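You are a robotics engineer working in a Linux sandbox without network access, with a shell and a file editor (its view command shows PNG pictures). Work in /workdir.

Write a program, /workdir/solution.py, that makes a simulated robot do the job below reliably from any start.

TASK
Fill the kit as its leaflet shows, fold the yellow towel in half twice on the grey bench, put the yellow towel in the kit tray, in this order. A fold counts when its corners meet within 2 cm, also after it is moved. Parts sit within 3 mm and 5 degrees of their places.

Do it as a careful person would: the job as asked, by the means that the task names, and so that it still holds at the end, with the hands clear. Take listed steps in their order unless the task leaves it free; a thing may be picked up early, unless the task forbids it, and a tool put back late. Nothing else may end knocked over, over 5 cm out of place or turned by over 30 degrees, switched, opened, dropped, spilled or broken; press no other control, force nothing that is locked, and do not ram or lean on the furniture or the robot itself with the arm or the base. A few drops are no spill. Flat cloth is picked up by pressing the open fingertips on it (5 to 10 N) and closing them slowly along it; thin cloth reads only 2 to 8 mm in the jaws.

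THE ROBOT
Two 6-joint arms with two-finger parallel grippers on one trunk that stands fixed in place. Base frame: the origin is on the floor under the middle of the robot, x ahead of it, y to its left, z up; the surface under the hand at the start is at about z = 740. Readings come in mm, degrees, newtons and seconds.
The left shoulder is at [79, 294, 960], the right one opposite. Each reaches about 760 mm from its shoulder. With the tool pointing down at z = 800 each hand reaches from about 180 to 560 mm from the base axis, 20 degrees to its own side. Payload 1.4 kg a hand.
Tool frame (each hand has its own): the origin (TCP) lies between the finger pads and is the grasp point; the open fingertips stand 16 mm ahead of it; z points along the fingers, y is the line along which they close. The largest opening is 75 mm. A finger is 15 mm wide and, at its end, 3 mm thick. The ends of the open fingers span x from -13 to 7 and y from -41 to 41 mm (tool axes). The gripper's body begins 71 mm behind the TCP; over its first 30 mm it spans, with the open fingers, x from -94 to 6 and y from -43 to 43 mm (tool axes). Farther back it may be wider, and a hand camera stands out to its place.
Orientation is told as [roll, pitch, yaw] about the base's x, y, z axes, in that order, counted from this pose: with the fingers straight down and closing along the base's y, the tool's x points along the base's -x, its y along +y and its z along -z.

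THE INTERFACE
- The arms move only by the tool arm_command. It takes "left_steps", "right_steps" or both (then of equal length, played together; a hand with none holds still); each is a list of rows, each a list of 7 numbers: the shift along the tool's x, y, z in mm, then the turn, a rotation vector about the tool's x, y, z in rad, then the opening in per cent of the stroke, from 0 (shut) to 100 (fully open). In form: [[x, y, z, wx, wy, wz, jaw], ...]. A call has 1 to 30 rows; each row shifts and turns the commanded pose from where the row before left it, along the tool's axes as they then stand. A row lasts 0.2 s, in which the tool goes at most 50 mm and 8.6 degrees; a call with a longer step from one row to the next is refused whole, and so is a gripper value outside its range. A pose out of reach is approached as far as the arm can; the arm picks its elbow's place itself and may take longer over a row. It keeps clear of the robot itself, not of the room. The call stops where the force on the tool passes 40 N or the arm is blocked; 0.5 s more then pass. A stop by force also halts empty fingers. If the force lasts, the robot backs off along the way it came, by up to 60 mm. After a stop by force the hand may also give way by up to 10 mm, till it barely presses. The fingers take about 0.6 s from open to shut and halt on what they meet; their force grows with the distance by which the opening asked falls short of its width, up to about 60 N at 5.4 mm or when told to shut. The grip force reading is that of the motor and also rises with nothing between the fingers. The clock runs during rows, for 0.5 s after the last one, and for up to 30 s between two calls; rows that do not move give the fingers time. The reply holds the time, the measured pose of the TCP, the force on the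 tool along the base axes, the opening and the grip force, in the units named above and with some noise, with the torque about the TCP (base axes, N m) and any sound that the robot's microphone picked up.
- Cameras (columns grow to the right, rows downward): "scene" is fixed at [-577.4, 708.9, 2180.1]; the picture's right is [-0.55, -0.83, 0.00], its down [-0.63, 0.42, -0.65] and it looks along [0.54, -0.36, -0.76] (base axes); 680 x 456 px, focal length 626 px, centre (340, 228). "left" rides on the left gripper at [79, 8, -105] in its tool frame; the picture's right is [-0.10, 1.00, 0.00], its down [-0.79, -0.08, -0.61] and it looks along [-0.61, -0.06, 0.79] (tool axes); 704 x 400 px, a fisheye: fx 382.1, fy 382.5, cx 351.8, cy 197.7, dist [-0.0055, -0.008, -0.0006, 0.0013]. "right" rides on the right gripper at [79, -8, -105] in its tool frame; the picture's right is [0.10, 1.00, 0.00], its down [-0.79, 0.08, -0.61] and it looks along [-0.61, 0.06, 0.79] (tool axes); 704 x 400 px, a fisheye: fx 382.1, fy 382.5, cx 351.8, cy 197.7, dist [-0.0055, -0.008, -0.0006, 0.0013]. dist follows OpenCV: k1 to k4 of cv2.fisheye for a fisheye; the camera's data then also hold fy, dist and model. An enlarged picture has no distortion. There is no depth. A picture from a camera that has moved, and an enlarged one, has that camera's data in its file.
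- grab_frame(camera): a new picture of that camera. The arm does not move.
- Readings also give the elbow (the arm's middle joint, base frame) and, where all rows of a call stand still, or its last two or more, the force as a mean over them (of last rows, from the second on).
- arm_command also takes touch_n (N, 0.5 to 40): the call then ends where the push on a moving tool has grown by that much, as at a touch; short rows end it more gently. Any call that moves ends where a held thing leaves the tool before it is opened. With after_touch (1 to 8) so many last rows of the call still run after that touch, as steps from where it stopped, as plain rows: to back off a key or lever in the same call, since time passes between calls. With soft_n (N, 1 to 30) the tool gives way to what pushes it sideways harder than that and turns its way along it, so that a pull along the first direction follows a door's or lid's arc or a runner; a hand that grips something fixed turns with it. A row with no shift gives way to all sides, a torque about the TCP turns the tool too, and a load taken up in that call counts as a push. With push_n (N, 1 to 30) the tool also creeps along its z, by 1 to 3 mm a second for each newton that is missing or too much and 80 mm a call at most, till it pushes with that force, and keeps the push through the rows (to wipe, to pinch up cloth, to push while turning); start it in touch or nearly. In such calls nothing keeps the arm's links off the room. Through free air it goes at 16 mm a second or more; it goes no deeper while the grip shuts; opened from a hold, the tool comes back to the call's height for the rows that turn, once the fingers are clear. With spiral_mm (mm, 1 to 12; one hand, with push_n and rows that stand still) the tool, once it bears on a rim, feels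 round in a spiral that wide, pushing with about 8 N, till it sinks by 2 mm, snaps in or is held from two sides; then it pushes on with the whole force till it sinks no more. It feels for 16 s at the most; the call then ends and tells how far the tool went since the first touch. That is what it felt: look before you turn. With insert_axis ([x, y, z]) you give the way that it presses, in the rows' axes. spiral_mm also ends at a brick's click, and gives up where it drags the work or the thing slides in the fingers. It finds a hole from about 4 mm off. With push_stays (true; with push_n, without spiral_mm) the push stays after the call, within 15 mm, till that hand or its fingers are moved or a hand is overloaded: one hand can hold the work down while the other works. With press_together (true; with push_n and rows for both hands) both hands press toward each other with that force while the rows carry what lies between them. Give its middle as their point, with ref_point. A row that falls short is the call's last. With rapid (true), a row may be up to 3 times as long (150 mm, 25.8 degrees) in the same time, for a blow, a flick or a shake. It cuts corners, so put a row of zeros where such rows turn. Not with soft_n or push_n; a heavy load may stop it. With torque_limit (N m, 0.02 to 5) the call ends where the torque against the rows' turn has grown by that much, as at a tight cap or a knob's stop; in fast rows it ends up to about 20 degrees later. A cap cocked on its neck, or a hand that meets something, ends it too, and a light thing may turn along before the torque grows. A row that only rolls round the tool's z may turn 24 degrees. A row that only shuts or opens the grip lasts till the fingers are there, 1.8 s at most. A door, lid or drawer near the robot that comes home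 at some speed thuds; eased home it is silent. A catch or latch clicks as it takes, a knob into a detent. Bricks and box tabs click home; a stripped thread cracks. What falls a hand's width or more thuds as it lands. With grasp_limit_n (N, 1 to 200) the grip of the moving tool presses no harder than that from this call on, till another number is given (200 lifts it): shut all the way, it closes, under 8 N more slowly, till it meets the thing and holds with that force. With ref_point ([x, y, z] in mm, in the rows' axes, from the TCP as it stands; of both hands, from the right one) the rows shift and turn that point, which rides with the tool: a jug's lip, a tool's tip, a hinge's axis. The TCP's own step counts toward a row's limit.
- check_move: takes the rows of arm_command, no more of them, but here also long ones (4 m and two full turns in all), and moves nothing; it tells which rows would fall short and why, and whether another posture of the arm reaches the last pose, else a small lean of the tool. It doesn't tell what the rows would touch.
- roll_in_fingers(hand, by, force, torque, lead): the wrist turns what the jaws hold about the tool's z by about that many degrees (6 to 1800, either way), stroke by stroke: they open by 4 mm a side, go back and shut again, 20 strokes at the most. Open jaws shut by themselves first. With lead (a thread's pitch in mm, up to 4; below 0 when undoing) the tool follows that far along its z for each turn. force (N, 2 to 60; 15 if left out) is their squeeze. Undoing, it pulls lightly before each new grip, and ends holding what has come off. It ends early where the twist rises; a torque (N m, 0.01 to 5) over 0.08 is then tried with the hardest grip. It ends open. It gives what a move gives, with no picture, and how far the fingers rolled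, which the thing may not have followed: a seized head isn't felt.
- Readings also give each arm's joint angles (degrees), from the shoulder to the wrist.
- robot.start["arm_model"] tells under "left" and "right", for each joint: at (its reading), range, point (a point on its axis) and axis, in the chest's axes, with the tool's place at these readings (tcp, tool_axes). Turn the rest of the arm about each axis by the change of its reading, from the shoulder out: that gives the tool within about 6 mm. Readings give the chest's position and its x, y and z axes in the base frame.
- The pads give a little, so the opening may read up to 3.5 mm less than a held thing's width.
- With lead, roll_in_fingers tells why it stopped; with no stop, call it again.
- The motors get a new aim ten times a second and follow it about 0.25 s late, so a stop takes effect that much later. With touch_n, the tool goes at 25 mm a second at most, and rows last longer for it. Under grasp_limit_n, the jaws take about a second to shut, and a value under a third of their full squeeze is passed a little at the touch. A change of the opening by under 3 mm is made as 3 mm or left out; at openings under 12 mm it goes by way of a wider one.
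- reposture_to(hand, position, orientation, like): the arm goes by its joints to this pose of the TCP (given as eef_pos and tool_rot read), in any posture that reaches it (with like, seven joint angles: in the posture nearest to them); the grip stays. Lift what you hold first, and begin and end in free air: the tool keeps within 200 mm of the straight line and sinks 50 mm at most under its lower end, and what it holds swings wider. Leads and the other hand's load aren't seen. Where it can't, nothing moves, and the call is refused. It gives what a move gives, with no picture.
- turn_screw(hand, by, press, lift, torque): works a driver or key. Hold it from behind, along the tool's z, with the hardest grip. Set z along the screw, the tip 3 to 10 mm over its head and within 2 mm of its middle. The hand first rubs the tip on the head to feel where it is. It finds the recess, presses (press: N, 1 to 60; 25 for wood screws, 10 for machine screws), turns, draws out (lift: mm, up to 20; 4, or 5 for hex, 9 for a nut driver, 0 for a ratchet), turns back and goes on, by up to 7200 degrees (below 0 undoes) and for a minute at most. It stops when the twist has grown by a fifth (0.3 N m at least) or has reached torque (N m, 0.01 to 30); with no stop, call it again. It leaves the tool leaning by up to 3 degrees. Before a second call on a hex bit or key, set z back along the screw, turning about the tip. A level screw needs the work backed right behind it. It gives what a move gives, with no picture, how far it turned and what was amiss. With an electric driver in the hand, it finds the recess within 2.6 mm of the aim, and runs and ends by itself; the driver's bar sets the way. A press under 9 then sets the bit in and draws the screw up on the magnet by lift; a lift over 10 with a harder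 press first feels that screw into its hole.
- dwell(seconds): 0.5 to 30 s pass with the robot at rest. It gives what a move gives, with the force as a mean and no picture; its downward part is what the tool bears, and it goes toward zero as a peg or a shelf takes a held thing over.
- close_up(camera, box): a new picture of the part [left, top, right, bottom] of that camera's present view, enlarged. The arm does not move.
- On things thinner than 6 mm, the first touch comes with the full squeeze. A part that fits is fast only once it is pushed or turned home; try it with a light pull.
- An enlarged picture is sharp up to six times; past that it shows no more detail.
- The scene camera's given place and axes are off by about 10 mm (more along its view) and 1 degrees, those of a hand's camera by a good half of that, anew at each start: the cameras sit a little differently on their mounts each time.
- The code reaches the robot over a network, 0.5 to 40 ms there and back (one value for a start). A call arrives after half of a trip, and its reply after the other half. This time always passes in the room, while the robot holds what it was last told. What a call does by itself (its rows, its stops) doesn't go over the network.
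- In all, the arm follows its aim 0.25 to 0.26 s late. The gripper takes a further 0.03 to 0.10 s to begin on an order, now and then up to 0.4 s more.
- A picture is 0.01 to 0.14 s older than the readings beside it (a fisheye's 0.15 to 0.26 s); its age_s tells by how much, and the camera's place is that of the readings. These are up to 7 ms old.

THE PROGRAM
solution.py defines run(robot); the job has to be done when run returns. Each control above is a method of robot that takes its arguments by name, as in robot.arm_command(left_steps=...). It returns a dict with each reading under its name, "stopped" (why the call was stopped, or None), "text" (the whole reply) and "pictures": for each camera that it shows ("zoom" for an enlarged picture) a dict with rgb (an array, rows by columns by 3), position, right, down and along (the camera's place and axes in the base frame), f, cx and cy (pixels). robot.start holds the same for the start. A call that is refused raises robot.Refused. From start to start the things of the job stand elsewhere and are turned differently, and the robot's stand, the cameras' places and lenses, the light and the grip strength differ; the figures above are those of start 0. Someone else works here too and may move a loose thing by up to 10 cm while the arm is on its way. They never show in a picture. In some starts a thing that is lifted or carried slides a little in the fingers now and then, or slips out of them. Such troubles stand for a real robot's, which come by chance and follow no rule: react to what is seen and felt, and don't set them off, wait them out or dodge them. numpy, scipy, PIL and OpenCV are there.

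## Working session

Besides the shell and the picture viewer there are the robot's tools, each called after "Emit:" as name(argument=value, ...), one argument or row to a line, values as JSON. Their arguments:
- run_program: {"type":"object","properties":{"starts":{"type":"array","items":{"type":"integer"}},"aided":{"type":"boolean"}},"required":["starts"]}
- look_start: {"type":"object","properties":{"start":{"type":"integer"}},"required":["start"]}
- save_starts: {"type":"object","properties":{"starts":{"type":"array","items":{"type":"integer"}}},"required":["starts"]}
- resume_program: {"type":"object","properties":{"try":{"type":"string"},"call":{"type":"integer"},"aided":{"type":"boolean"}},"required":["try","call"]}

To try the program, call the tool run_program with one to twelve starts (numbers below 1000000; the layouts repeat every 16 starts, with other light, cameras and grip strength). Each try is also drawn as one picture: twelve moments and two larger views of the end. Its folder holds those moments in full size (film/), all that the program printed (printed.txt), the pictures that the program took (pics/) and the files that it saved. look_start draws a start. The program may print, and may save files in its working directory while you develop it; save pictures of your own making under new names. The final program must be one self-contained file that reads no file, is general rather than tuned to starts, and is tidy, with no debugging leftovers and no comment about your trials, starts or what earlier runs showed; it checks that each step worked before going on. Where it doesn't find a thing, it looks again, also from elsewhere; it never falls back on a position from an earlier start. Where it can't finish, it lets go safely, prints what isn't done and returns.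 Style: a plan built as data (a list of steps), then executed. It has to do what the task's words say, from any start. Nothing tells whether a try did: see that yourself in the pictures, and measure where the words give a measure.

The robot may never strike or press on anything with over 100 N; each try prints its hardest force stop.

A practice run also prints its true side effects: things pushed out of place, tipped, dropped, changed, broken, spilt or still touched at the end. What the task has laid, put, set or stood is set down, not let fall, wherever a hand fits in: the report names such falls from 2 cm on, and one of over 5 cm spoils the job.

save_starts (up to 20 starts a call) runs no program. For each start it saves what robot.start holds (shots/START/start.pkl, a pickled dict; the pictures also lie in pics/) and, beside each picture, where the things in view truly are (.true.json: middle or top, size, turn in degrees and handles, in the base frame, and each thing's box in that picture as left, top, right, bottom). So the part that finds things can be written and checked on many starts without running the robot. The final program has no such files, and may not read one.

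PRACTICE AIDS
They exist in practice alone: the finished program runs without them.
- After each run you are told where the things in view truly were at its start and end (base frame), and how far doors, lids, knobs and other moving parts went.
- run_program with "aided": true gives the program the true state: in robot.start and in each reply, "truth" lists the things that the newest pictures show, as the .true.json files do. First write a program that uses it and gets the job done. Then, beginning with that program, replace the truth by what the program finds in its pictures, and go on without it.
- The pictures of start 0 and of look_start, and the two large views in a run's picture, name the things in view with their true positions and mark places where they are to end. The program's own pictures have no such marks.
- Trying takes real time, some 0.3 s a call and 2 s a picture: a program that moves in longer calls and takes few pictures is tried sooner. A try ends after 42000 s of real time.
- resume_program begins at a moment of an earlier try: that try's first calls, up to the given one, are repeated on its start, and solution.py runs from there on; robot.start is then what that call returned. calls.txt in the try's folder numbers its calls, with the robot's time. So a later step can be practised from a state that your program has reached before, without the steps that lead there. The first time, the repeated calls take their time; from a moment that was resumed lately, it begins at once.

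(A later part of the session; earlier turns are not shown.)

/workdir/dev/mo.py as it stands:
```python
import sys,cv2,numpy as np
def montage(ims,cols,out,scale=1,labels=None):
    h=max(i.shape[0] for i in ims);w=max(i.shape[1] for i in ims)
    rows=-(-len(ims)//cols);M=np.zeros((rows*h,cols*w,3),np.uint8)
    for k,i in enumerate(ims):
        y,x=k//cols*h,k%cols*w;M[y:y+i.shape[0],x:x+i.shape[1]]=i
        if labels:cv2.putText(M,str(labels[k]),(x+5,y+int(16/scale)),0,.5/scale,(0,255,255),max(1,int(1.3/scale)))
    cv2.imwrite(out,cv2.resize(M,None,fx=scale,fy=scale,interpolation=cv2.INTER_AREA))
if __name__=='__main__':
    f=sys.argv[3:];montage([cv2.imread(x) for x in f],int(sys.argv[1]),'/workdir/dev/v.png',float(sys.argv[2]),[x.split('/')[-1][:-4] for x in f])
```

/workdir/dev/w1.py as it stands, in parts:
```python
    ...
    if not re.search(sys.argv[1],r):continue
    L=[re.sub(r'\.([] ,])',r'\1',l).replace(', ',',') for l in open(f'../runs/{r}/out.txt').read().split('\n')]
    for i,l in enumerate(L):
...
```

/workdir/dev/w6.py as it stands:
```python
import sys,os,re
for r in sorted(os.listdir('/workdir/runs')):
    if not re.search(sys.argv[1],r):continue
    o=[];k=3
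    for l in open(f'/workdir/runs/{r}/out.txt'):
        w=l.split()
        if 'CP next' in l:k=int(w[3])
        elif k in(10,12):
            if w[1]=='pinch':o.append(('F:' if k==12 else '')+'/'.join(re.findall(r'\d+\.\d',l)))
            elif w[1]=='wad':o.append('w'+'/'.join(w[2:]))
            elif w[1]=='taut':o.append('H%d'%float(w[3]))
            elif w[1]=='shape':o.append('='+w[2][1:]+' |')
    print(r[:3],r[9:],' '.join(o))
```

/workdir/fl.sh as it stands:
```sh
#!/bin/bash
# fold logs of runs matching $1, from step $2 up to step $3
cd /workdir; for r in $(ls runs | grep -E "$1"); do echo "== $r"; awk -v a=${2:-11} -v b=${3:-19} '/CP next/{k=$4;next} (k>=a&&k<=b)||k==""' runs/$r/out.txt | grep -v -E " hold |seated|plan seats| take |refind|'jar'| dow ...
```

Emit:
run_program(
  starts=[0,1,3,4,6,7,10,11,12,13,14,15],
  aided=true,
)

```text
start 0: the program ran to its end; ended at 1470 s after 593 calls; force stops 0; side effects: none; picture: runs/159_start0/film.png
truly, at the start (base frame, mm): red plum stamp middle [372.0, -189.0, 760.0], turned 6.0 degrees; blue wave stamp middle [398.0, -303.0, 760.0], turned 167.0 degrees; green pine stamp middle [606.0, -168.0, 760.0], turned 37.0 degrees; purple iris stamp middle [316.0, -292.0, 760.0], turned 147.0 degrees; red ink jar middle [464.0, -340.0, 760.0], turned 137.0 degrees; blue ink jar middle [444.0, -231.0, 760.0], turned 59.0 degrees; green ink jar middle [509.0, -223.0, 760.0], turned 87.0 degrees; yellow towel middle [476.0, 320.0, 761.0], its own corners [[503.0, 335.0, 741.0], [512.0, 238.0, 748.0], [498.0, 262.0, 789.0], [377.0, 364.0, 741.0]], 28% lying open; grey bench top [585.0, 180.0, 740.0], turned 90.0 degrees; kit tray top [499.0, -5.0, 745.0], turned 90.0 degrees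; kit tray middle [445.0, -5.0, 753.0], turned -90.0 degrees
truly, at the end (base frame, mm): red plum stamp middle [314.0, -277.0, 765.0], turned -91.0 degrees; blue wave stamp middle [313.0, -329.0, 765.0], turned -91.0 degrees; green pine stamp middle [313.0, -381.0, 765.0], turned -91.0 degrees; purple iris stamp middle [311.0, -433.0, 765.0], turned -91.0 degrees; red ink jar middle [365.0, -292.0, 765.0], turned 119.0 degrees; blue ink jar middle [364.0, -356.0, 765.0], turned 130.0 degrees; green ink jar middle [363.0, -421.0, 765.0], turned 92.0 degrees; yellow towel middle [446.0, 31.0, 742.0], its own corners [[555.0, -175.0, 742.0], [254.0, -86.0, 741.0], [337.0, 236.0, 741.0], [618.0, 137.0, 741.0]], 99% lying open; grey bench top [585.0, 180.0, 740.0], turned 90.0 degrees; kit tray top [502.0, -358.0, 745.0], turned 89.0 degrees; kit tray middle [448.0, -357.0, 753.0], turned -91.0 degrees

start 1: the program ran to its end; ended at 1686 s after 669 calls; force stops 0; side effects: none; picture: runs/159_start1/film.png
truly, at the start (base frame, mm): red plum stamp middle [551.0, -199.0, 760.0], turned -67.0 degrees; blue wave stamp middle [334.0, -167.0, 760.0], turned 156.0 degrees; green pine stamp middle [480.0, -362.0, 760.0], turned -59.0 degrees; purple iris stamp middle [310.0, -283.0, 760.0], turned 82.0 degrees; red ink jar middle [302.0, -226.0, 760.0], turned -63.0 degrees; blue ink jar middle [540.0, -277.0, 760.0], turned -150.0 degrees; green ink jar middle [447.0, -282.0, 760.0], turned 86.0 degrees; yellow towel middle [399.0, 375.0, 759.0], its own corners [[425.0, 394.0, 741.0], [435.0, 286.0, 743.0], [425.0, 311.0, 793.0], [273.0, 464.0, 741.0]], 28% lying open; grey bench top [535.0, 180.0, 740.0], turned 90.0 degrees; kit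 tray top [449.0, -5.0, 745.0], turned 90.0 degrees; kit tray middle [395.0, -5.0, 753.0], turned -90.0 degrees
truly, at the end (base frame, mm): red plum stamp middle [264.0, -275.0, 765.0], turned -91.0 degrees; blue wave stamp middle [264.0, -327.0, 765.0], turned -91.0 degrees; green pine stamp middle [262.0, -379.0, 765.0], turned -91.0 degrees; purple iris stamp middle [260.0, -432.0, 765.0], turned -91.0 degrees; red ink jar middle [315.0, -289.0, 765.0], turned -139.0 degrees; blue ink jar middle [314.0, -353.0, 765.0], turned -78.0 degrees; green ink jar middle [311.0, -419.0, 765.0], turned -170.0 degrees; yellow towel middle [398.0, 64.0, 744.0], its own corners [[286.0, -119.0, 747.0], [559.0, -83.0, 741.0], [523.0, 251.0, 748.0], [264.0, 208.0, 745.0]], 87% lying open; grey bench top [535.0, 180.0, 740.0], turned 90.0 degrees; kit tray top [452.0, -357.0, 745.0], turned 89.0 degrees; kit tray middle [398.0, -356.0, 753.0], turned -91.0 degrees

start 3: the program ran to its end; ended at 1267 s after 618 calls; force stops 0; side effects: none; picture: runs/159_start3/film.png
truly, at the start (base frame, mm): red plum stamp middle [469.0, -462.0, 760.0], turned 153.0 degrees; blue wave stamp middle [343.0, -427.0, 760.0], turned -110.0 degrees; green pine stamp middle [434.0, -355.0, 760.0], turned -116.0 degrees; purple iris stamp middle [275.0, -371.0, 760.0], turned -157.0 degrees; red ink jar middle [602.0, -404.0, 760.0], turned 125.0 degrees; blue ink jar middle [350.0, -339.0, 760.0], turned 105.0 degrees; green ink jar middle [608.0, -285.0, 760.0], turned 156.0 degrees; yellow towel middle [365.0, 190.0, 760.0], its own corners [[384.0, 218.0, 741.0], [400.0, 116.0, 745.0], [392.0, 127.0, 783.0], [249.0, 248.0, 741.0]], 27% lying open; grey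 bench top [535.0, 30.0, 740.0], turned 90.0 degrees; kit tray top [449.0, -155.0, 745.0], turned 90.0 degrees; kit tray middle [395.0, -155.0, 753.0], turned -90.0 degrees
truly, at the end (base frame, mm): red plum stamp middle [263.0, -318.0, 765.0], turned -90.0 degrees; blue wave stamp middle [263.0, -370.0, 765.0], turned -90.0 degrees; green pine stamp middle [262.0, -421.0, 765.0], turned -90.0 degrees; purple iris stamp middle [262.0, -473.0, 765.0], turned -90.0 degrees; red ink jar middle [314.0, -332.0, 765.0], turned -156.0 degrees; blue ink jar middle [314.0, -395.0, 765.0], turned 120.0 degrees; green ink jar middle [313.0, -459.0, 765.0], turned 155.0 degrees; yellow towel middle [438.0, 35.0, 743.0], its own corners [[575.0, -138.0, 743.0], [330.0, -68.0, 741.0], [305.0, 199.0, 744.0], [586.0, 191.0, 741.0]], 82% lying open; grey bench top [535.0, 30.0, 740.0], turned 90.0 degrees; kit tray top [453.0, -396.0, 745.0], turned 90.0 degrees; kit tray middle [399.0, -396.0, 753.0], turned -90.0 degrees; kit leaflet middle [741.0, -22.0, 873.0], turned -97.0 degrees

start 4: the program ran to its end; ended at 1197 s after 509 calls; force stops 0; side effects: none; picture: runs/159_start4/film.png
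truly, at the start (base frame, mm): red plum stamp middle [222.0, -255.0, 760.0], turned -29.0 degrees; blue wave stamp middle [512.0, -288.0, 760.0], turned -136.0 degrees; green pine stamp middle [409.0, -389.0, 760.0], turned -167.0 degrees; purple iris stamp middle [223.0, -311.0, 760.0], turned 173.0 degrees; red ink jar middle [353.0, -318.0, 760.0], turned -147.0 degrees; blue ink jar middle [319.0, -389.0, 760.0], turned -154.0 degrees; green ink jar middle [565.0, -317.0, 760.0], turned -4.0 degrees; yellow towel middle [437.0, 305.0, 761.0], its own corners [[471.0, 307.0, 741.0], [433.0, 221.0, 749.0], [431.0, 230.0, 781.0], [374.0, 445.0, 741.0]], 29% lying open; grey bench top [535.0, 80.0, 740.0], turned 90.0 degrees; kit tray top [449.0, -105.0, 745.0], turned 90.0 degrees; kit tray middle [395.0, -105.0, 753.0], turned -90.0 degrees
truly, at the end (base frame, mm): red plum stamp middle [257.0, -31.0, 765.0], turned -89.0 degrees; blue wave stamp middle [258.0, -83.0, 765.0], turned -89.0 degrees; purple iris stamp middle [260.0, -187.0, 765.0], turned -89.0 degrees; red ink jar middle [308.0, -44.0, 765.0], turned -83.0 degrees; green ink jar middle [311.0, -172.0, 765.0], turned 89.0 degrees; yellow towel middle [450.0, -99.0, 749.0], its own corners [[531.0, -32.0, 746.0], [521.0, -18.0, 746.0], [525.0, -19.0, 746.0], [523.0, -23.0, 749.0]], 27% lying open; grey bench top [535.0, 80.0, 740.0], turned 90.0 degrees; kit tray top [449.0, -105.0, 745.0], turned 91.0 degrees

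start 6: the program ran to its end; ended at 1294 s after 531 calls; force stops 0; side effects: none; picture: runs/159_start6/film.png
truly, at the start (base frame, mm): red plum stamp middle [323.0, -384.0, 760.0], turned 69.0 degrees; blue wave stamp middle [600.0, -374.0, 760.0], turned -72.0 degrees; green pine stamp middle [373.0, -404.0, 760.0], turned 176.0 degrees; purple iris stamp middle [329.0, -480.0, 760.0], turned 167.0 degrees; red ink jar middle [482.0, -445.0, 760.0], turned 16.0 degrees; blue ink jar middle [387.0, -516.0, 760.0], turned 17.0 degrees; green ink jar middle [554.0, -443.0, 760.0], turned 67.0 degrees; yellow towel middle [415.0, 136.0, 760.0], its own corners [[443.0, 154.0, 741.0], [408.0, 50.0, 752.0], [431.0, 61.0, 792.0], [341.0, 261.0, 741.0]], 26% lying open; grey bench top [585.0, -20.0, 740.0], turned 90.0 degrees; kit tray top [499.0, -205.0, 745.0], turned 90.0 degrees; kit tray middle [445.0, -205.0, 753.0], turned -90.0 degrees
truly, at the end (base frame, mm): red plum stamp middle [312.0, -324.0, 765.0], turned -90.0 degrees; blue wave stamp middle [312.0, -376.0, 765.0], turned -90.0 degrees; green pine stamp middle [311.0, -428.0, 765.0], turned -90.0 degrees; purple iris stamp middle [310.0, -481.0, 765.0], turned -90.0 degrees; red ink jar middle [363.0, -338.0, 765.0], turned 15.0 degrees; blue ink jar middle [362.0, -403.0, 765.0], turned 1.0 degrees; green ink jar middle [362.0, -467.0, 765.0], turned -172.0 degrees; yellow towel middle [427.0, 36.0, 745.0], its own corners [[541.0, -103.0, 743.0], [543.0, 183.0, 741.0], [272.0, 186.0, 741.0], [293.0, -128.0, 741.0]], 75% lying open; grey bench top [585.0, -20.0, 740.0], turned 90.0 degrees; kit tray top [501.0, -404.0, 745.0], turned 90.0 degrees; kit tray middle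 [447.0, -403.0, 753.0], turned -90.0 degrees

start 7: the program ran to its end; ended at 1017 s after 464 calls; force stops 0; side effects: none; picture: runs/159_start7/film.png
truly, at the start (base frame, mm): red plum stamp middle [451.0, -370.0, 760.0], turned 154.0 degrees; blue wave stamp middle [568.0, -199.0, 760.0], turned -55.0 degrees; green pine stamp middle [654.0, -255.0, 760.0], turned 27.0 degrees; purple iris stamp middle [410.0, -156.0, 760.0], turned -72.0 degrees; red ink jar middle [733.0, -232.0, 760.0], turned -146.0 degrees; blue ink jar middle [547.0, -281.0, 760.0], turned 126.0 degrees; green ink jar middle [435.0, -262.0, 760.0], turned 105.0 degrees; yellow towel middle [435.0, 380.0, 759.0], its own corners [[459.0, 392.0, 741.0], [424.0, 289.0, 741.0], [448.0, 324.0, 782.0], [360.0, 477.0, 741.0]], 24% lying open; grey bench top [635.0, 180.0, 740.0], turned 90.0 degrees; kit tray top [549.0, -5.0, 745.0], turned 90.0 degrees; kit tray middle [495.0, -5.0, 753.0], turned -90.0 degrees
truly, at the end (base frame, mm): red plum stamp middle [358.0, 68.0, 765.0], turned -89.0 degrees; blue wave stamp middle [358.0, 16.0, 765.0], turned -89.0 degrees; green pine stamp middle [359.0, -36.0, 765.0], turned -89.0 degrees; purple iris stamp middle [361.0, -88.0, 765.0], turned -89.0 degrees; red ink jar middle [409.0, 56.0, 765.0], turned -159.0 degrees; blue ink jar middle [410.0, -8.0, 765.0], turned -145.0 degrees; green ink jar middle [411.0, -73.0, 765.0], turned 47.0 degrees; yellow towel middle [550.0, -4.0, 752.0], its own corners [[629.0, 70.0, 750.0], [618.0, 58.0, 746.0], [614.0, 80.0, 746.0], [619.0, 77.0, 750.0]], 26% lying open; grey bench top [635.0, 180.0, 740.0], turned 90.0 degrees; kit tray top [550.0, -5.0, 745.0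], turned 91.0 degrees

start 10: the program ran to its end; ended at 1452 s after 614 calls; force stops 0; side effects: none; picture: runs/159_start10/film.png
truly, at the start (base frame, mm): red plum stamp middle [310.0, -403.0, 760.0], turned -28.0 degrees; blue wave stamp middle [598.0, -376.0, 760.0], turned -109.0 degrees; green pine stamp middle [544.0, -471.0, 760.0], turned -115.0 degrees; purple iris stamp middle [427.0, -497.0, 760.0], turned 57.0 degrees; red ink jar middle [487.0, -341.0, 760.0], turned 179.0 degrees; blue ink jar middle [467.0, -406.0, 760.0], turned -47.0 degrees; green ink jar middle [683.0, -385.0, 760.0], turned 134.0 degrees; yellow towel middle [446.0, 258.0, 761.0], its own corners [[474.0, 273.0, 741.0], [459.0, 171.0, 755.0], [434.0, 174.0, 765.0], [379.0, 389.0, 741.0]], 27% lying open; grey bench top [585.0, 30.0, 740.0], turned 90.0 degrees; kit tray top [499.0, -155.0, 745.0], turned 90.0 degrees; kit tray middle [445.0, -155.0, 753.0], turned -90.0 degrees
truly, at the end (base frame, mm): red plum stamp middle [314.0, -321.0, 765.0], turned -90.0 degrees; blue wave stamp middle [313.0, -373.0, 765.0], turned -90.0 degrees; green pine stamp middle [313.0, -425.0, 765.0], turned -89.0 degrees; purple iris stamp middle [313.0, -477.0, 765.0], turned -90.0 degrees; red ink jar middle [364.0, -335.0, 765.0], turned -150.0 degrees; blue ink jar middle [364.0, -398.0, 765.0], turned -2.0 degrees; green ink jar middle [365.0, -462.0, 765.0], turned 118.0 degrees; yellow towel middle [427.0, 70.0, 745.0], its own corners [[591.0, -76.0, 745.0], [307.0, -103.0, 741.0], [300.0, 219.0, 742.0], [527.0, 209.0, 749.0]], 81% lying open; grey bench top [585.0, 30.0, 740.0], turned 90.0 degrees; kit tray top [504.0, -399.0, 745.0],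 turned 90.0 degrees; kit tray middle [450.0, -399.0, 753.0], turned -90.0 degrees

start 11: the program ran to its end; ended at 837 s after 390 calls; force stops 0; side effects: none; picture: runs/159_start11/film.png
truly, at the start (base frame, mm): red plum stamp middle [572.0, -308.0, 760.0], turned -174.0 degrees; blue wave stamp middle [640.0, -223.0, 760.0], turned 39.0 degrees; green pine stamp middle [423.0, -368.0, 760.0], turned 5.0 degrees; purple iris stamp middle [440.0, -276.0, 760.0], turned 77.0 degrees; red ink jar middle [359.0, -236.0, 760.0], turned 89.0 degrees; blue ink jar middle [669.0, -369.0, 760.0], turned 170.0 degrees; green ink jar middle [510.0, -262.0, 760.0], turned -135.0 degrees; yellow towel middle [484.0, 264.0, 761.0], its own corners [[507.0, 295.0, 741.0], [512.0, 177.0, 745.0], [497.0, 196.0, 800.0], [373.0, 349.0, 741.0]], 26% lying open; grey bench top [635.0, 130.0, 740.0], turned 90.0 degrees; kit tray top [549.0, -55.0, 745.0], turned 90.0 degrees; kit tray middle [495.0, -55.0, 753.0], turned -90.0 degrees
truly, at the end (base frame, mm): red plum stamp middle [364.0, 17.0, 765.0], turned -90.0 degrees; blue wave stamp middle [364.0, -35.0, 765.0], turned -90.0 degrees; green pine stamp middle [364.0, -87.0, 765.0], turned -90.0 degrees; purple iris stamp middle [364.0, -139.0, 765.0], turned -90.0 degrees; red ink jar middle [414.0, 3.0, 765.0], turned 89.0 degrees; blue ink jar middle [415.0, -60.0, 765.0], turned -160.0 degrees; green ink jar middle [415.0, -124.0, 765.0], turned -87.0 degrees; yellow towel middle [552.0, -63.0, 749.0], its own corners [[633.0, 9.0, 750.0], [633.0, 4.0, 746.0], [632.0, 12.0, 747.0], [631.0, 13.0, 749.0]], 27% lying open; grey bench top [635.0, 130.0, 740.0], turned 90.0 degrees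; kit tray top [554.0, -60.0, 745.0], turned 90.0 degrees

start 12: the program ran to its end; ended at 950 s after 444 calls; force stops 0; side effects: none; picture: runs/159_start12/film.png
truly, at the start (base frame, mm): red plum stamp middle [544.0, -384.0, 760.0], turned -145.0 degrees; blue wave stamp middle [236.0, -366.0, 760.0], turned -152.0 degrees; green pine stamp middle [437.0, -390.0, 760.0], turned 10.0 degrees; purple iris stamp middle [486.0, -334.0, 760.0], turned -20.0 degrees; red ink jar middle [313.0, -261.0, 760.0], turned 162.0 degrees; blue ink jar middle [334.0, -370.0, 760.0], turned -70.0 degrees; green ink jar middle [480.0, -277.0, 760.0], turned 2.0 degrees; yellow towel middle [368.0, 324.0, 759.0], its own corners [[394.0, 341.0, 741.0], [380.0, 239.0, 746.0], [397.0, 271.0, 793.0], [275.0, 432.0, 741.0]], 26% lying open; grey bench top [535.0, 80.0, 740.0], turned 90.0 degrees; kit tray top [449.0, -105.0, 745.0], turned 90.0 degrees; kit tray middle [395.0, -105.0, 753.0], turned -90.0 degrees
truly, at the end (base frame, mm): red plum stamp middle [254.0, -31.0, 765.0], turned -89.0 degrees; blue wave stamp middle [255.0, -84.0, 765.0], turned -89.0 degrees; green pine stamp middle [257.0, -136.0, 765.0], turned -90.0 degrees; purple iris stamp middle [257.0, -188.0, 765.0], turned -90.0 degrees; red ink jar middle [306.0, -45.0, 765.0], turned -137.0 degrees; blue ink jar middle [307.0, -109.0, 765.0], turned -84.0 degrees; green ink jar middle [308.0, -173.0, 765.0], turned -43.0 degrees; yellow towel middle [443.0, -102.0, 749.0], its own corners [[521.0, -30.0, 746.0], [514.0, -22.0, 750.0], [519.0, -22.0, 753.0], [516.0, -27.0, 758.0]], 26% lying open; grey bench top [535.0, 80.0, 740.0], turned 90.0 degrees; kit tray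 top [446.0, -107.0, 745.0], turned 91.0 degrees

start 13: the program ran to its end; ended at 1414 s after 603 calls; force stops 1, the hardest at 58 N; side effects: none; picture: runs/159_start13/film.png
truly, at the start (base frame, mm): red plum stamp middle [718.0, -157.0, 760.0], turned -113.0 degrees; blue wave stamp middle [350.0, -208.0, 760.0], turned 11.0 degrees; green pine stamp middle [687.0, -241.0, 760.0], turned -31.0 degrees; purple iris stamp middle [463.0, -267.0, 760.0], turned -54.0 degrees; red ink jar middle [565.0, -260.0, 760.0], turned 40.0 degrees; blue ink jar middle [496.0, -368.0, 760.0], turned 31.0 degrees; green ink jar middle [362.0, -284.0, 760.0], turned -12.0 degrees; yellow towel middle [428.0, 282.0, 761.0], its own corners [[457.0, 287.0, 741.0], [433.0, 188.0, 755.0], [425.0, 210.0, 794.0], [332.0, 401.0, 741.0]], 28% lying open; grey bench top [585.0, 130.0, 740.0], turned 90.0 degrees; kit tray top [499.0, -55.0, 745.0], turned 90.0 degrees; kit tray middle [445.0, -55.0, 753.0], turned -90.0 degrees
truly, at the end (base frame, mm): red plum stamp middle [310.0, 18.0, 765.0], turned -89.0 degrees; blue wave stamp middle [310.0, -34.0, 765.0], turned -89.0 degrees; green pine stamp middle [311.0, -86.0, 765.0], turned -89.0 degrees; purple iris stamp middle [310.0, -138.0, 765.0], turned -90.0 degrees; red ink jar middle [361.0, 4.0, 765.0], turned 148.0 degrees; blue ink jar middle [361.0, -60.0, 765.0], turned 75.0 degrees; green ink jar middle [361.0, -124.0, 765.0], turned -28.0 degrees; yellow towel middle [499.0, -49.0, 749.0], its own corners [[573.0, 31.0, 752.0], [575.0, 27.0, 753.0], [581.0, 20.0, 746.0], [568.0, 33.0, 746.0]], 27% lying open; grey bench top [585.0, 130.0, 740.0], turned 90.0 degrees; kit tray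 top [500.0, -58.0, 745.0], turned 91.0 degrees

start 14: the program ran to its end; ended at 1155 s after 502 calls; force stops 0; side effects: none; picture: runs/159_start14/film.png
truly, at the start (base frame, mm): red plum stamp middle [508.0, -364.0, 760.0], turned 20.0 degrees; blue wave stamp middle [716.0, -202.0, 760.0], turned -113.0 degrees; green pine stamp middle [366.0, -326.0, 760.0], turned -123.0 degrees; purple iris stamp middle [332.0, -246.0, 760.0], turned 19.0 degrees; red ink jar middle [454.0, -298.0, 760.0], turned 61.0 degrees; blue ink jar middle [425.0, -220.0, 760.0], turned 34.0 degrees; green ink jar middle [284.0, -323.0, 760.0], turned 16.0 degrees; yellow towel middle [472.0, 237.0, 761.0], its own corners [[501.0, 253.0, 742.0], [480.0, 156.0, 746.0], [487.0, 171.0, 790.0], [400.0, 325.0, 741.0]], 25% lying open; grey bench top [585.0, 130.0, 740.0], turned 90.0 degrees; kit tray top [499.0, -55.0, 745.0], turned 90.0 degrees; kit tray middle [445.0, -55.0, 753.0], turned -90.0 degrees
truly, at the end (base frame, mm): red plum stamp middle [315.0, -315.0, 765.0], turned -91.0 degrees; blue wave stamp middle [314.0, -367.0, 765.0], turned -91.0 degrees; green pine stamp middle [313.0, -419.0, 765.0], turned -91.0 degrees; purple iris stamp middle [311.0, -471.0, 765.0], turned -91.0 degrees; red ink jar middle [366.0, -330.0, 765.0], turned 104.0 degrees; blue ink jar middle [364.0, -394.0, 765.0], turned 62.0 degrees; green ink jar middle [363.0, -458.0, 765.0], turned -90.0 degrees; yellow towel middle [459.0, 50.0, 744.0], its own corners [[320.0, 216.0, 748.0], [570.0, 202.0, 756.0], [586.0, -108.0, 741.0], [322.0, -104.0, 754.0]], 83% lying open; grey bench top [585.0, 130.0, 740.0], turned 90.0 degrees; kit tray top [503.0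, -397.0, 745.0], turned 89.0 degrees; kit leaflet middle [743.0, 60.0, 873.0], turned -88.0 degrees; kit tray middle [449.0, -396.0, 753.0], turned -91.0 degrees

start 15: the program ran to its end; ended at 1023 s after 460 calls; force stops 0; side effects: none; picture: runs/159_start15/film.png
truly, at the start (base frame, mm): red plum stamp middle [614.0, -334.0, 760.0], turned -79.0 degrees; blue wave stamp middle [350.0, -277.0, 760.0], turned 97.0 degrees; green pine stamp middle [711.0, -236.0, 760.0], turned -129.0 degrees; purple iris stamp middle [368.0, -354.0, 760.0], turned -96.0 degrees; red ink jar middle [537.0, -265.0, 760.0], turned 67.0 degrees; blue ink jar middle [427.0, -309.0, 760.0], turned 27.0 degrees; green ink jar middle [475.0, -469.0, 760.0], turned 50.0 degrees; yellow towel middle [439.0, 262.0, 761.0], its own corners [[463.0, 266.0, 741.0], [458.0, 172.0, 743.0], [462.0, 208.0, 787.0], [337.0, 334.0, 741.0]], 27% lying open; grey bench top [635.0, 80.0, 740.0], turned 90.0 degrees; kit tray top [549.0, -105.0, 745.0], turned 90.0 degrees; kit tray middle [495.0, -105.0, 753.0], turned -90.0 degrees
truly, at the end (base frame, mm): red plum stamp middle [360.0, -30.0, 765.0], turned -90.0 degrees; blue wave stamp middle [360.0, -82.0, 765.0], turned -89.0 degrees; green pine stamp middle [360.0, -135.0, 765.0], turned -90.0 degrees; purple iris stamp middle [360.0, -188.0, 765.0], turned -89.0 degrees; red ink jar middle [411.0, -44.0, 765.0], turned 99.0 degrees; blue ink jar middle [411.0, -109.0, 765.0], turned 41.0 degrees; green ink jar middle [411.0, -173.0, 765.0], turned 125.0 degrees; yellow towel middle [545.0, -99.0, 749.0], its own corners [[621.0, -24.0, 746.0], [615.0, -17.0, 747.0], [618.0, -15.0, 748.0], [614.0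, -19.0, 750.0]], 27% lying open; grey bench top [635.0, 80.0, 740.0], turned 90.0 degrees; kit tray top [550.0, -107.0, 745.0], turned 91.0 degrees
```

```bash
cd /workdir; python3 sm.py '^159' | cut -c4-520; python3 dev/w6.py '^159' | cut -c4-250
```

```text
_start0 .26 T .41 H260 .59 H236 .84 S303x319/13 S301x319/13 S312x329/18 S306x323/12 S311x329/19 S303x324/11 <<358:the towel does not lie flat>> .94 H264 .85 S307x331/14 S303x326/12 S312x330/17 S302x322/11 S304x321/14 <<467:the towel does not lie flat>> .94 H261 .73 S285x321/73 S259x322/47 S290x318/42 S304x326/9 S306x325/12 S311x327/9 <<592:the towel does not lie flat>> t2059
_start1 .28 T .45 H187 .55 H133 .54 H179 .61 T .35 H229 .28 T .32 H248 .48 H215 .4 H254 .36 T .4 H274 .36 H285 .45 H222 .63 T x .4 H268 .45 H180 .63 H266 .7 H264 .85 t3187
_start10 Rb Rb Rb Rb Rb .28 T .55 H256 .62 H221 .73 S274x317/20 S312x332/32 S311x322/20 S308x323/21 S305x319/20 S310x328/29 <<416:the towel does not lie flat>> .95 H259 .7 H238 .74 S226x314/27 S305x319/17 S309x329/22 S296x316/17 S312x331/25 S306x320/20 <<578:the towel does not lie flat>> .93 H261 .8 t2019
_start11 .28 T .49 H315 .61 H243 .82 S329x314/8 F1@299(166x315/5 e2,4) F2@341(78x167/3 e13) TRAY@366(159x167/5 e10) t1397
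_start12 .25 T .41 x H179 .55 H250 .82 Rb Rb S297x315/17 S306x326/46 S307x330/7 F1@358(157x333/5 e8,10) F2@397(88x156/4 e18) TRAY@421(173x157/6 e13) t1617
_start13 .27 T .39 H172 STOP@255: .48 H215 .64 H278 .85 S308x332/14 S310x329/8 S309x331/10 S313x329/11 S308x333/6 S309x331/11 <<413:the towel does not lie flat>> .99 H251 .88 S300x328/28 S305x332/30 S312x332/7 F1@516(157x337/2 e4,5) F2@556(96x157/4 e21) TRAY@580(172x159/4 e18) t2132
_start14 .25 T .49 H186 .52 H262 .78 S285x321/20 S315x336/7 F1@342(157x335/6 e18,22) F2@388(296x156/4 e24) TRAY@412(193x163/18 e25) <<418:towel is not inside the bay>> .26 T <<432:not get where they were sent>> R R R R .39 H202 .54 H272 .83 t1969
_start15 .27 T .39 H263 .38 H242 .85 S303x323/15 S313x331/6 S312x331/5 F1@372(158x336/4 e3,7) F2@412(99x156/8 e16) TRAY@436(169x158/5 e11) t1724
_start3 .27 T .45 H315 .64 H245 .67 x H290 .68 T .38 H321 .68 H252 .69 H236 .79 t2023
_start4 .3 T .52 H152 .53 H178 .75 S300x320/14 S309x331/7 S312x332/8 S312x331/8 S310x328/10 S311x330/6 <<346:the towel does not lie flat>> .98 H268 .89 S311x331/7 F1@421(157x335/4 e1,5) F2@461(158x159/7 e23) TRAY@485(171x159/7 e16) t1832
_start6 .26 T .33 H201 .49 H307 .54 H259 .74 S315x322/35 S308x330/6 F1@335(157x333/3 e3,6) <<365:fingers did not catch both layers>> .41 H266 .44 H265 .44 H336 .5 T .54 H203 .74 H237 .74 t2307
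_start7 .24 T .47 H215 .43 H236 .75 S321x303/34 S322x311/14 S331x311/9 F1@371(165x318/7 e10,27) F2@414(79x160/5 e59) TRAY@439(163x164/7 e22) t1693
 0 =.26 | 3.4 =.41 | 2.4/9.0 w2.2 H260 =.59 | 2.4/2.5 H236 =.84 | =.94 | 2.8/3.2 H264 =.85 | =.94 | 2.5/2.6 H261 =.73 |
 1 =.28 | 6.7 =.45 | 2.3/13.1 w3.9 H187 =.55 | 16.3/6.9 w7.1 H133 =.54 | 2.8/9.9 w3.9 H179 =.61 | 16.1 w3.2 =.35 | 14.3/11.3 w4.4/5.8 H229 =.28 | 24.6 w6.7 =.32 | 18.9/2.5 w14.5 H248 =.48 | 2.5/12.0 w3.9 H215 =.4 | 20.9/6.9 w3.5 H254 =.36 | 20.7 w
 10 =.28 | 4.1 =.55 | 14.5/2.5 w2.8 H256 =.62 | 3.0/11.5 w2.5 H221 =.73 | =.95 | 2.5/2.5 H259 =.7 | 2.3/2.5 H238 =.74 | =.93 | 2.5/2.5 H261 =.8 |
 11 =.28 | 2.7 =.49 | 2.4/2.1 H315 =.61 | 3.3/12.3 w3.3 H243 =.82 | F:2.4/2.4
 12 =.25 | 17.3 w6.6 =.41 | 0.0/10.5 w3.7 4.1 H179 =.55 | 4.4/2.7 H250 =.82 | F:2.4/2.4
 13 =.27 | 17.8 w13.2 =.39 | 14.9/5.0 w9.2 H172 =.48 | 3.3/12.9 w3.3 H215 =.64 | 2.6/2.6 H278 =.85 | =.99 | 2.6/2.6 H251 =.88 | F:2.3/2.6
 14 =.25 | 2.7 =.49 | 2.3/3.5 H186 =.52 | 3.1/2.7 H262 =.78 | F:2.3/2.3 =.26 | 2.7 =.39 | 10.5/14.8 w7.4/9.8 H202 =.54 | 3.1/2.7 H272 =.83 |
 15 =.27 | 3.8 =.39 | 13.3/4.9 w2.5 H263 =.38 | 2.5/2.7 H242 =.85 | F:2.3/2.3
 3 =.27 | 2.7 =.45 | 3.5/2.4 H315 =.64 | 2.2/2.7 H245 =.67 | 0.0/13.8 w2.4 3.0 H290 =.68 | 7.8 w3.8 =.38 | 2.7/18.4 w2.4 H321 =.68 | 2.4/2.4 H252 =.69 | 6.2/14.9 w11.9 H236 =.79 |
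 4 =.3 | 2.7 =.52 | 2.4/13.6 w3.6 H152 =.53 | 15.4/2.5 w12.9 H178 =.75 | =.98 | 2.5/2.7 H268 =.89 | F:2.4/2.4
 6 =.26 | 15.0 w10.8 =.33 | 12.5/6.2 w3.3 H201 =.49 | 4.6/2.4 H307 =.54 | 2.6/2.9 H259 =.74 | F:2.4/2.4 =.41 | 4.2/5.5 H266 =.44 | 12.3/2.4 w4.0 H265 =.44 | 2.6/4.4 H336 =.5 | 16.9 w5.5 =.54 | 2.9/2.9 H203 =.74 | 4.0/3.3 H237 =.74 |
 7 =.24 | 8.2 w3.1 =.47 | 2.7/2.3 H215 =.43 | 3.8/12.6 w2.5 H236 =.75 | F:2.7/2.5
```

```bash
cd /workdir/dev; K='(11,)' python3 w5.py '^159_start(0|10|13|4)$' 6 0.72 0,6; cd ..; for s in 0 10 13 4; do echo s$s; grep -E "slacks|smooth " runs/159_start$s/out.txt | grep -v FAIL | head -13 | sed -E "s/^[0-9]+: //; s/smooth \['(.)'.*\] ([0-9]+) \[/\1 \2 [/; s/, /,/g; s/slacks/|/" | tr '\n' ' '; echo; done
```

```text
s0
| [51.5 41.6] [17,-15,-17,-15] l 57 [1 0] | [19. 26.] [31,-14,-14,-15] l 25 [1 0] | [21.4 27.2] [31,-15,-12,-14] r 33 [1 0] | [25.6 -1.2] [38,-13,-14,-14] l 32 [1 0] | [17.1 17.1] [34,-14,-15,-15] l 23 [1 0] | [27.9 -0.6] [34,-17,-15,-14] l 34 [1 0] | [13.8 20.4] [30,-14,-15,-16] 
s10
| [87.4 57.3] [-1,-14,-14,-11] l 93 [0 0] | [51. 51.9] [8,-11,-14,5] r 58 [1 0] | [37.9 -5.8] [1,-13,-14,-12] l 44 [1 0] | [26.1 15.3] [16,-11,-14,-13] l 32 [1 0] | [24. 16.5] [18,-13,-15,-14] l 30 [1 0] | [25.6 20.9] [19,-10,-13,-15] l 27 [1 0] | [39.2 -6.5] [26,-14,-16,-14] 
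s13
| [39.7 48.3] [-14,-12,8,-12] r 46 [1 0] | [8.9 21.8] [-14,-14,11,-15] l 28 [0 0] | [13.9 9.1] [-15,-15,10,-12] r 20 [1 0] | [5.1 13.4] [-16,-15,13,-14] r 19 [1 0] | [16.5 -2.2] [-15,-14,9,-15] r 22 [1 0] | [7.8 12.] [-15,-14,11,-14] l 18 [1 0] | [18. 0.5] [-15,-14,9,-12] 
s4
| [42.9 83.6] [-9,-15,2,15] r 90 [1 0] | [36.4 7.9] [-13,-11,6,-12] r 42 [1 0] | [9. 12.6] [-11,-15,6,-14] r 15 [1 0] | [8.5 12.3] [-11,-12,10,-15] r 15 [1 0] | [6.6 13.4] [-12,-12,8,-12] l 19 [1 0] | [19.8 -2.9] [-14,-17,7,-12] r 26 [1 0] | [11.8 8.6] [-10,-13,7,-14] 
```

View /workdir/dev/v.png

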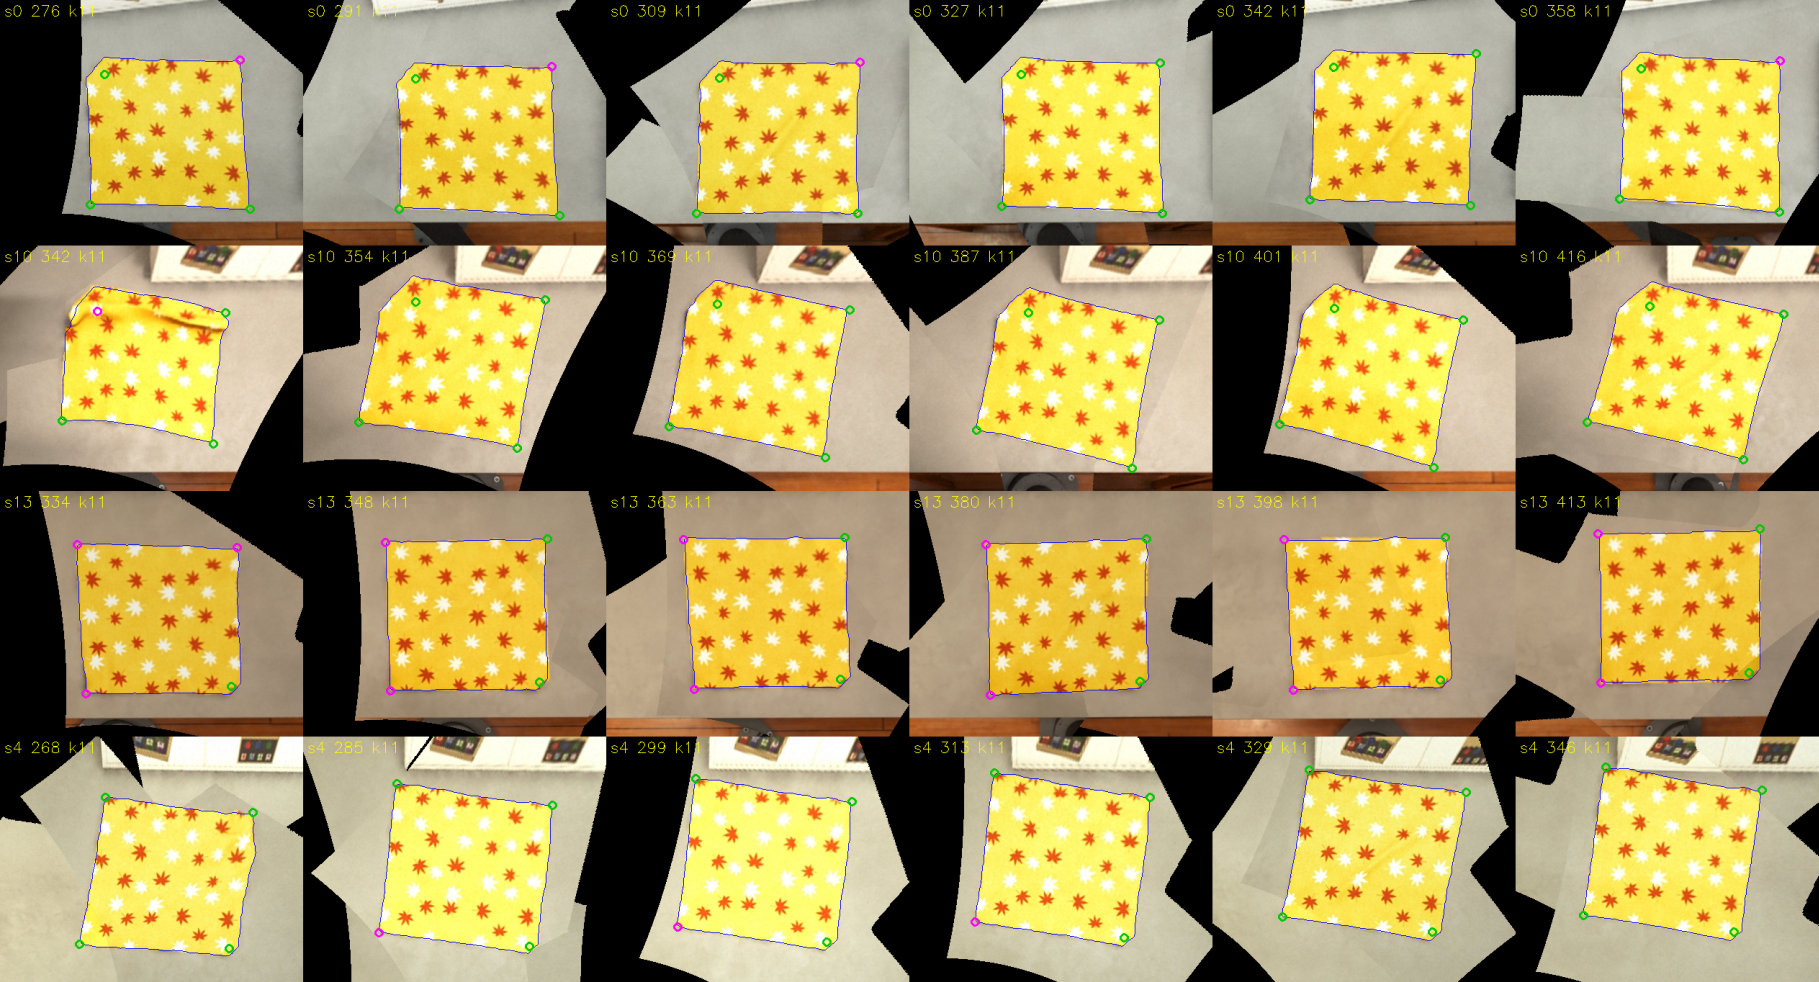

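```bash
cd /workdir; f(){ echo "== $1"; awk -F: -v a=$2 -v b=$3 '$1>=a&&$1<=b' runs/$1/out.txt | grep -E " shape | pair | bar | laid | open | free " | sed 's/\.\([] ,]\)/\1/g; s/, /,/g; s/[0-9.]*\/[0-9.]*N z[0-9-]* //g' | cut -c1-140; }; f 159_start13 415 445; f 159_start4 348 378; f 158_start14 261 286; f 159_start0 360 388;  f 159_start10 418 446
```

```text
== 159_start13
420: shape 0.99 [24 112] -180 [313 333] 10 [3,2,15,1] [[-135,278,7],[176,281,5],[183,-56,1],[-116,-32,1]]
420: pair [-97 239 -94 -16] 255 1 ['l',79,0,0,'r',-77,0,0]
432: bar [[-1,124,303],[-3,-121,304]] [[7,160,282],[29,165,52],[19,-168,55],[3,-130,271]]
433: laid [[-94,266,36],[155,269,5],[151,-66,1],[-105,-30,28]]
436: open [[-126,278,6],[154,270,5],[153,-68,1],[-129,-26,1]]
439: free [[-143,272,8],[154,270,5],[154,-67,1],[-139,-21,1]]
== 159_start4
354: shape 0.98 [73 182] 172 [311 332] 7 [3,3,8,4] [[205,-2,1],[-90,55,1],[-58,369,1],[251,324,1]]
354: pair [-24 325 -66 70] 258 -9 ['l',69,0,0,'r',73,6,0]
366: bar [[1,131,304],[-1,-132,300]] [[-5,-153,50],[6,-158,290],[7,164,285],[9,170,54]]
367: laid [[189,4,1],[-49,1,39],[-54,327,36],[190,332,1]]
370: open [[200,9,1],[-49,8,1],[-86,332,1],[190,332,1]]
373: free [[200,8,1],[-69,9,1],[-98,331,1],[190,332,1]]
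378: shape 0.89 [50 166] 1 [283 332] 13 [17,7,5,0] [[200,8,1],[-69,9,1],[-98,331,1],[190,332,1]]
== 158_start14
261: shape 0.9 [-9 114] -173 [301 321] 24 [27,4,-2,14] [[154,-19,1],[-127,-73,12],[-179,251,1],[92,271,1]]
262: pair [-136 222 -103 -30] 254 7 ['l',62,0,0,'r',-48,0,0]
274: bar [[1,123,303],[2,-122,302]] [[2,-168,70],[-11,-135,285],[1,143,291],[2,150,63]]
275: laid [[110,-51,1],[-102,-34,49],[-95,247,47],[145,261,10]]
278: open [[154,-10,1],[-113,-71,3],[-109,268,1],[105,304,10]]
281: free [[155,-11,1],[-127,-66,5],[-142,255,1],[95,305,10]]
286: shape 0.86 [-12 124] 11 [287 330] 33 [[155,-11,1],[-127,-66,5],[-142,255,1],[95,305,10]]
== 159_start0
362: shape 0.94 [-17 18] 177 [306 323] 13 [18,5,-9,5] [[126,-149,4],[-188,-146,2],[-160,187,1],[111,140,1]]
362: pair [-123 146 -147 -109] 256 -5 ['l',73,0,0,'r',-83,-9,0]
373: bar [[-1,131,303],[-3,-128,301]] [[14,-156,62],[-10,-153,289],[2,156,282],[-9,152,95]]
374: laid [[146,-102,4],[-104,-101,47],[-97,210,37],[111,205,1]]
377: open [[149,-104,3],[-123,-111,2],[-122,218,9],[111,205,1]]
380: free [[145,-103,3],[-126,-111,1],[-138,217,1],[109,206,1]]
387: shape 0.85 [7 59] 1 [270 334] 14 [3,4,18,4] [[145,-103,3],[-126,-111,1],[-138,217,1],[109,206,1]]
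== 159_start10
425: shape 0.95 [12 206] 166 [311 328] 29 [36,-4,3,-4] [[122,0,1],[-182,83,1],[-104,408,1],[137,279,2]]
425: pair [-73 360 -133 111] 256 -14 ['l',64,0,0,'r',68,6,0]
435: bar [[2,123,302],[2,-130,311]] [[8,-186,70],[-10,-152,279],[7,156,277],[-13,121,60]]
436: laid [[144,37,1],[-109,43,42],[-95,370,30],[104,311,1]]
439: open [[126,26,1],[-96,63,8],[-83,377,2],[101,306,2]]
442: free [[126,26,1],[-94,62,8],[-101,378,1],[101,305,1]]
```

```bash
cd /workdir; ./fl.sh '^159_start(4|7|12|13|15|11)$' 15 19 'touch|press|ridge|pinch|lifted|hung|laid| out |wad' 150 | sed -E 's/shape 0\.[0-9]+ \[[^]]*\] -?[0-9]+ //'; ./fl.sh '^159_start(6|14)$' 14 19 'touch|press|lifted|hung|bar' 160; grep -E "STOP|REACH" runs/159_start{13,10,12}/out.txt | grep -v "left the tool" | cut -c9-170 | head -5
```

```text
== 159_start11
328: grip ['r',0,36,0] [17 1 17] [[85,119,2],[82,-117,3],[82,-118,1],[84,119,1]]
333: bar [[588,383,201],[-0,3,147]] [[10,-64,14],[-42,-48,15],[-24,-57,9],[0,-56,8]]
341: [78 167] 3 [6,4,3,-2] [143,-47,5] [[-1,-10,-4],[-2,2,-3],[-4,3,-2]] SPREAD 13
356: [160 168] 4 [6,5,4,5] [144,-276,11] [[-2,-5,-5],[-3,3,-4],[-4,3,-2]] SPREAD 9
366: [159 167] 5 [4,4,7,4] [138,-275,10] [[0,-6,-4],[0,2,-3],[-2,3,-1]] SPREAD 10
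== 159_start12
384: grip ['r',1,16,0] [17 2 15] [[83,-126,10],[78,-126,1],[82,132,1],[81,129,8]]
389: bar [[592,292,205],[1,4,165]] [[-26,-58,23],[-10,-52,18],[-9,-52,16],[5,-55,26]]
397: [88 156] 4 [2,4,6,-1] [141,4,1] [[-10,15,2],[-5,16,5],[-6,8,11]] SPREAD 18
412: [172 161] 7 [3,3,10,7] [138,-221,6] [[-7,9,5],[-2,9,7],[-4,3,13]] SPREAD 14
421: [173 157] 6 [4,4,9,7] [138,-221,6] [[-7,9,4],[-2,9,6],[-5,3,12]] SPREAD 13
== 159_start13
543: grip ['r',1,28,0] [17 2 15] [[83,129,5],[83,132,6],[85,-125,6],[81,-127,4]]
548: bar [[595,333,203],[-0,2,156]] [[4,-58,8],[10,-62,13],[-17,-66,17],[-13,-52,9]]
556: [96 157] 4 [6,5,7,0] [136,-28,6] [[2,-4,2],[8,-15,-5],[-5,1,-5]] SPREAD 21
571: [170 159] 3 [4,5,4,5] [134,-258,12] [[2,-4,3],[7,-11,-6],[-5,2,-6]] SPREAD 18
580: [172 159] 4 [4,6,5,5] [134,-258,11] [[2,-4,2],[7,-11,-5],[-5,2,-5]] SPREAD 18
== 159_start15
399: grip ['r',0,40,0] [16 1 18] [[84,-125,6],[81,-125,1],[83,131,1],[79,133,2]]
404: bar [[584,387,202],[1,4,159]] [[-27,-58,16],[-9,-56,11],[-7,-57,6],[-4,-51,12]]
412: [99 156] 8 [7,5,10,5] [137,12,1] [[-9,13,0],[-4,15,1],[-8,12,3]] SPREAD 16
427: [167 158] 6 [3,7,9,4] [135,-210,6] [[-6,7,1],[-3,9,2],[-7,6,4]] SPREAD 10
436: [169 158] 5 [2,4,8,5] [131,-210,6] [[-6,8,1],[-3,10,2],[-7,6,4]] SPREAD 11
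== 159_start4
448: grip ['r',1,16,0] [17 1 13] [[84,-123,8],[80,-128,8],[82,131,1],[80,132,2]]
453: bar [[586,285,202],[-0,1,158]] [[-26,-66,25],[-24,-50,12],[-7,-57,11],[-4,-55,15]]
461: [158 159] 7 [51,7,10,46] [146,10,1] [[-13,19,0],[-8,18,1],[-9,16,3]] SPREAD 23
476: [170 159] 7 [2,8,10,8] [143,-215,6] [[-10,13,0],[-5,12,0],[-7,8,3]] SPREAD 16
485: [171 159] 7 [5,7,10,6] [142,-215,6] [[-9,13,0],[-5,12,0],[-7,8,3]] SPREAD 16
== 159_start7
402: grip ['r',0,40,0] [19 2 19] [[86,119,3],[81,-108,17],[67,-128,1],[88,117,2]]
407: bar [[540,376,206],[1,3,148]] [[19,-67,19],[-31,-53,24],[-10,-47,2],[8,-57,12]]
414: [79 160] 5 [3,7,3,0] [143,-45,2] [[-8,-49,-1],[-16,9,-1],[-12,7,2]] SPREAD 59
430: [163 163] 9 [1,10,11,5] [139,-275,10] [[-12,-12,-4],[-15,9,-4],[-10,6,2]] SPREAD 21
439: [163 164] 7 [3,10,9,4] [138,-274,10] [[-12,-13,-4],[-15,9,-4],[-10,6,0]] SPREAD 22
== 159_start14
344: F2 ['r',-1,15,0] [[77,-165,3],[64,-148,1],[78,167,1],[74,157,16]]
354: pinch 'r',5.5
356: ridge [-102 -0 40] [[49,-133,5],[36,-116,1],[44,132,1],[40,123,15]]
365: shape 0.42 [-60 61] 1 [157 279] 15 [5,7,7,3] [[20,-68,5],[7,-51,1],[18,197,1],[14,188,15]]
375: pinch 'r',3.9
375: grip ['r',1,24,0] [17 2 17] [[79,-129,6],[65,-112,1],[79,131,1],[75,120,15]]
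381: laid 0.0/37.9N z203 3.9/10.7N z19 [133,-41,1] [[-15,-5,3],[1,14,3],[-4,0,19]] SPREAD 25
388: shape 0.14 [50 -168] 87 [296 156] 4 [148,4,6,142] [133,-40,1] [[-15,-5,3],[1,13,2],[-4,0,19]] SPREAD 24
396: pinch 'r',4.3
399: out 0.0/37.8N z204 20.3/0.0N z88 [133,-263,6] [[-16,-8,3],[1,10,2],[-4,-4,19]] SPREAD 25
403: shape 0.26 [52 -329] 86 [173 158] 6 [5,5,10,6] [133,-263,6] [[-16,-8,3],[1,10,2],[-4,-4,19]] SPREAD 25
412: shape 0.29 [50 -321] 88 [193 163] 18 [5,19,2,9] [133,-263,6] [[-16,-8,3],[1,10,2],[-4,-3,19]] SPREAD 25
418: FAIL check the towel in the tray the towel is not inside the bay
== 159_start6
337: F2 ['r',-1,15,0] [[78,163,1],[80,164,4],[80,-166,6],[76,-167,1]]
347: pinch 'r',4.8
349: ridge [-104 -2 36] [[43,136,1],[44,137,4],[47,-138,6],[45,-139,1]]
355: shape 0.43 [-72 207] -1 [160 285] 13 [4,4,5,2] [[12,343,1],[13,344,4],[9,69,6],[7,68,1]]
363: pinch 'r',13.0
364: wad 3.3
364: grip ['r',-1,28,0] [18 1 17] [[82,139,1],[83,140,3],[86,-124,3],[84,-127,1]]
365: FAIL fold the towel again the fingers did not catch both layers
_start13/out.txt:255: STOP stopped in row 14 left hand: the force on the tool passed its limit at 58 N the readings are from after the stop; the commanded pose is
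_start10/out.txt:188: REACH ["right hand n: row 3 row 3: the arm would meet the robot's body; short by 3.0 mm and 0.0 degrees"]
_start10/out.txt:191: REACH ["right hand n: row 2 row 2: the arm would meet the robot's body; short by 3.0 mm and 0.0 degrees"]
_start10/out.txt:193: REACH ["right hand n: row 3 row 3: the arm would meet the robot's body; short by 3.0 mm and 0.0 degrees"]
_start10/out.txt:195: REACH ["right hand n: row 2 row 2: the arm would meet the robot's body; short by 3.0 mm and 0.0 degrees"]
```

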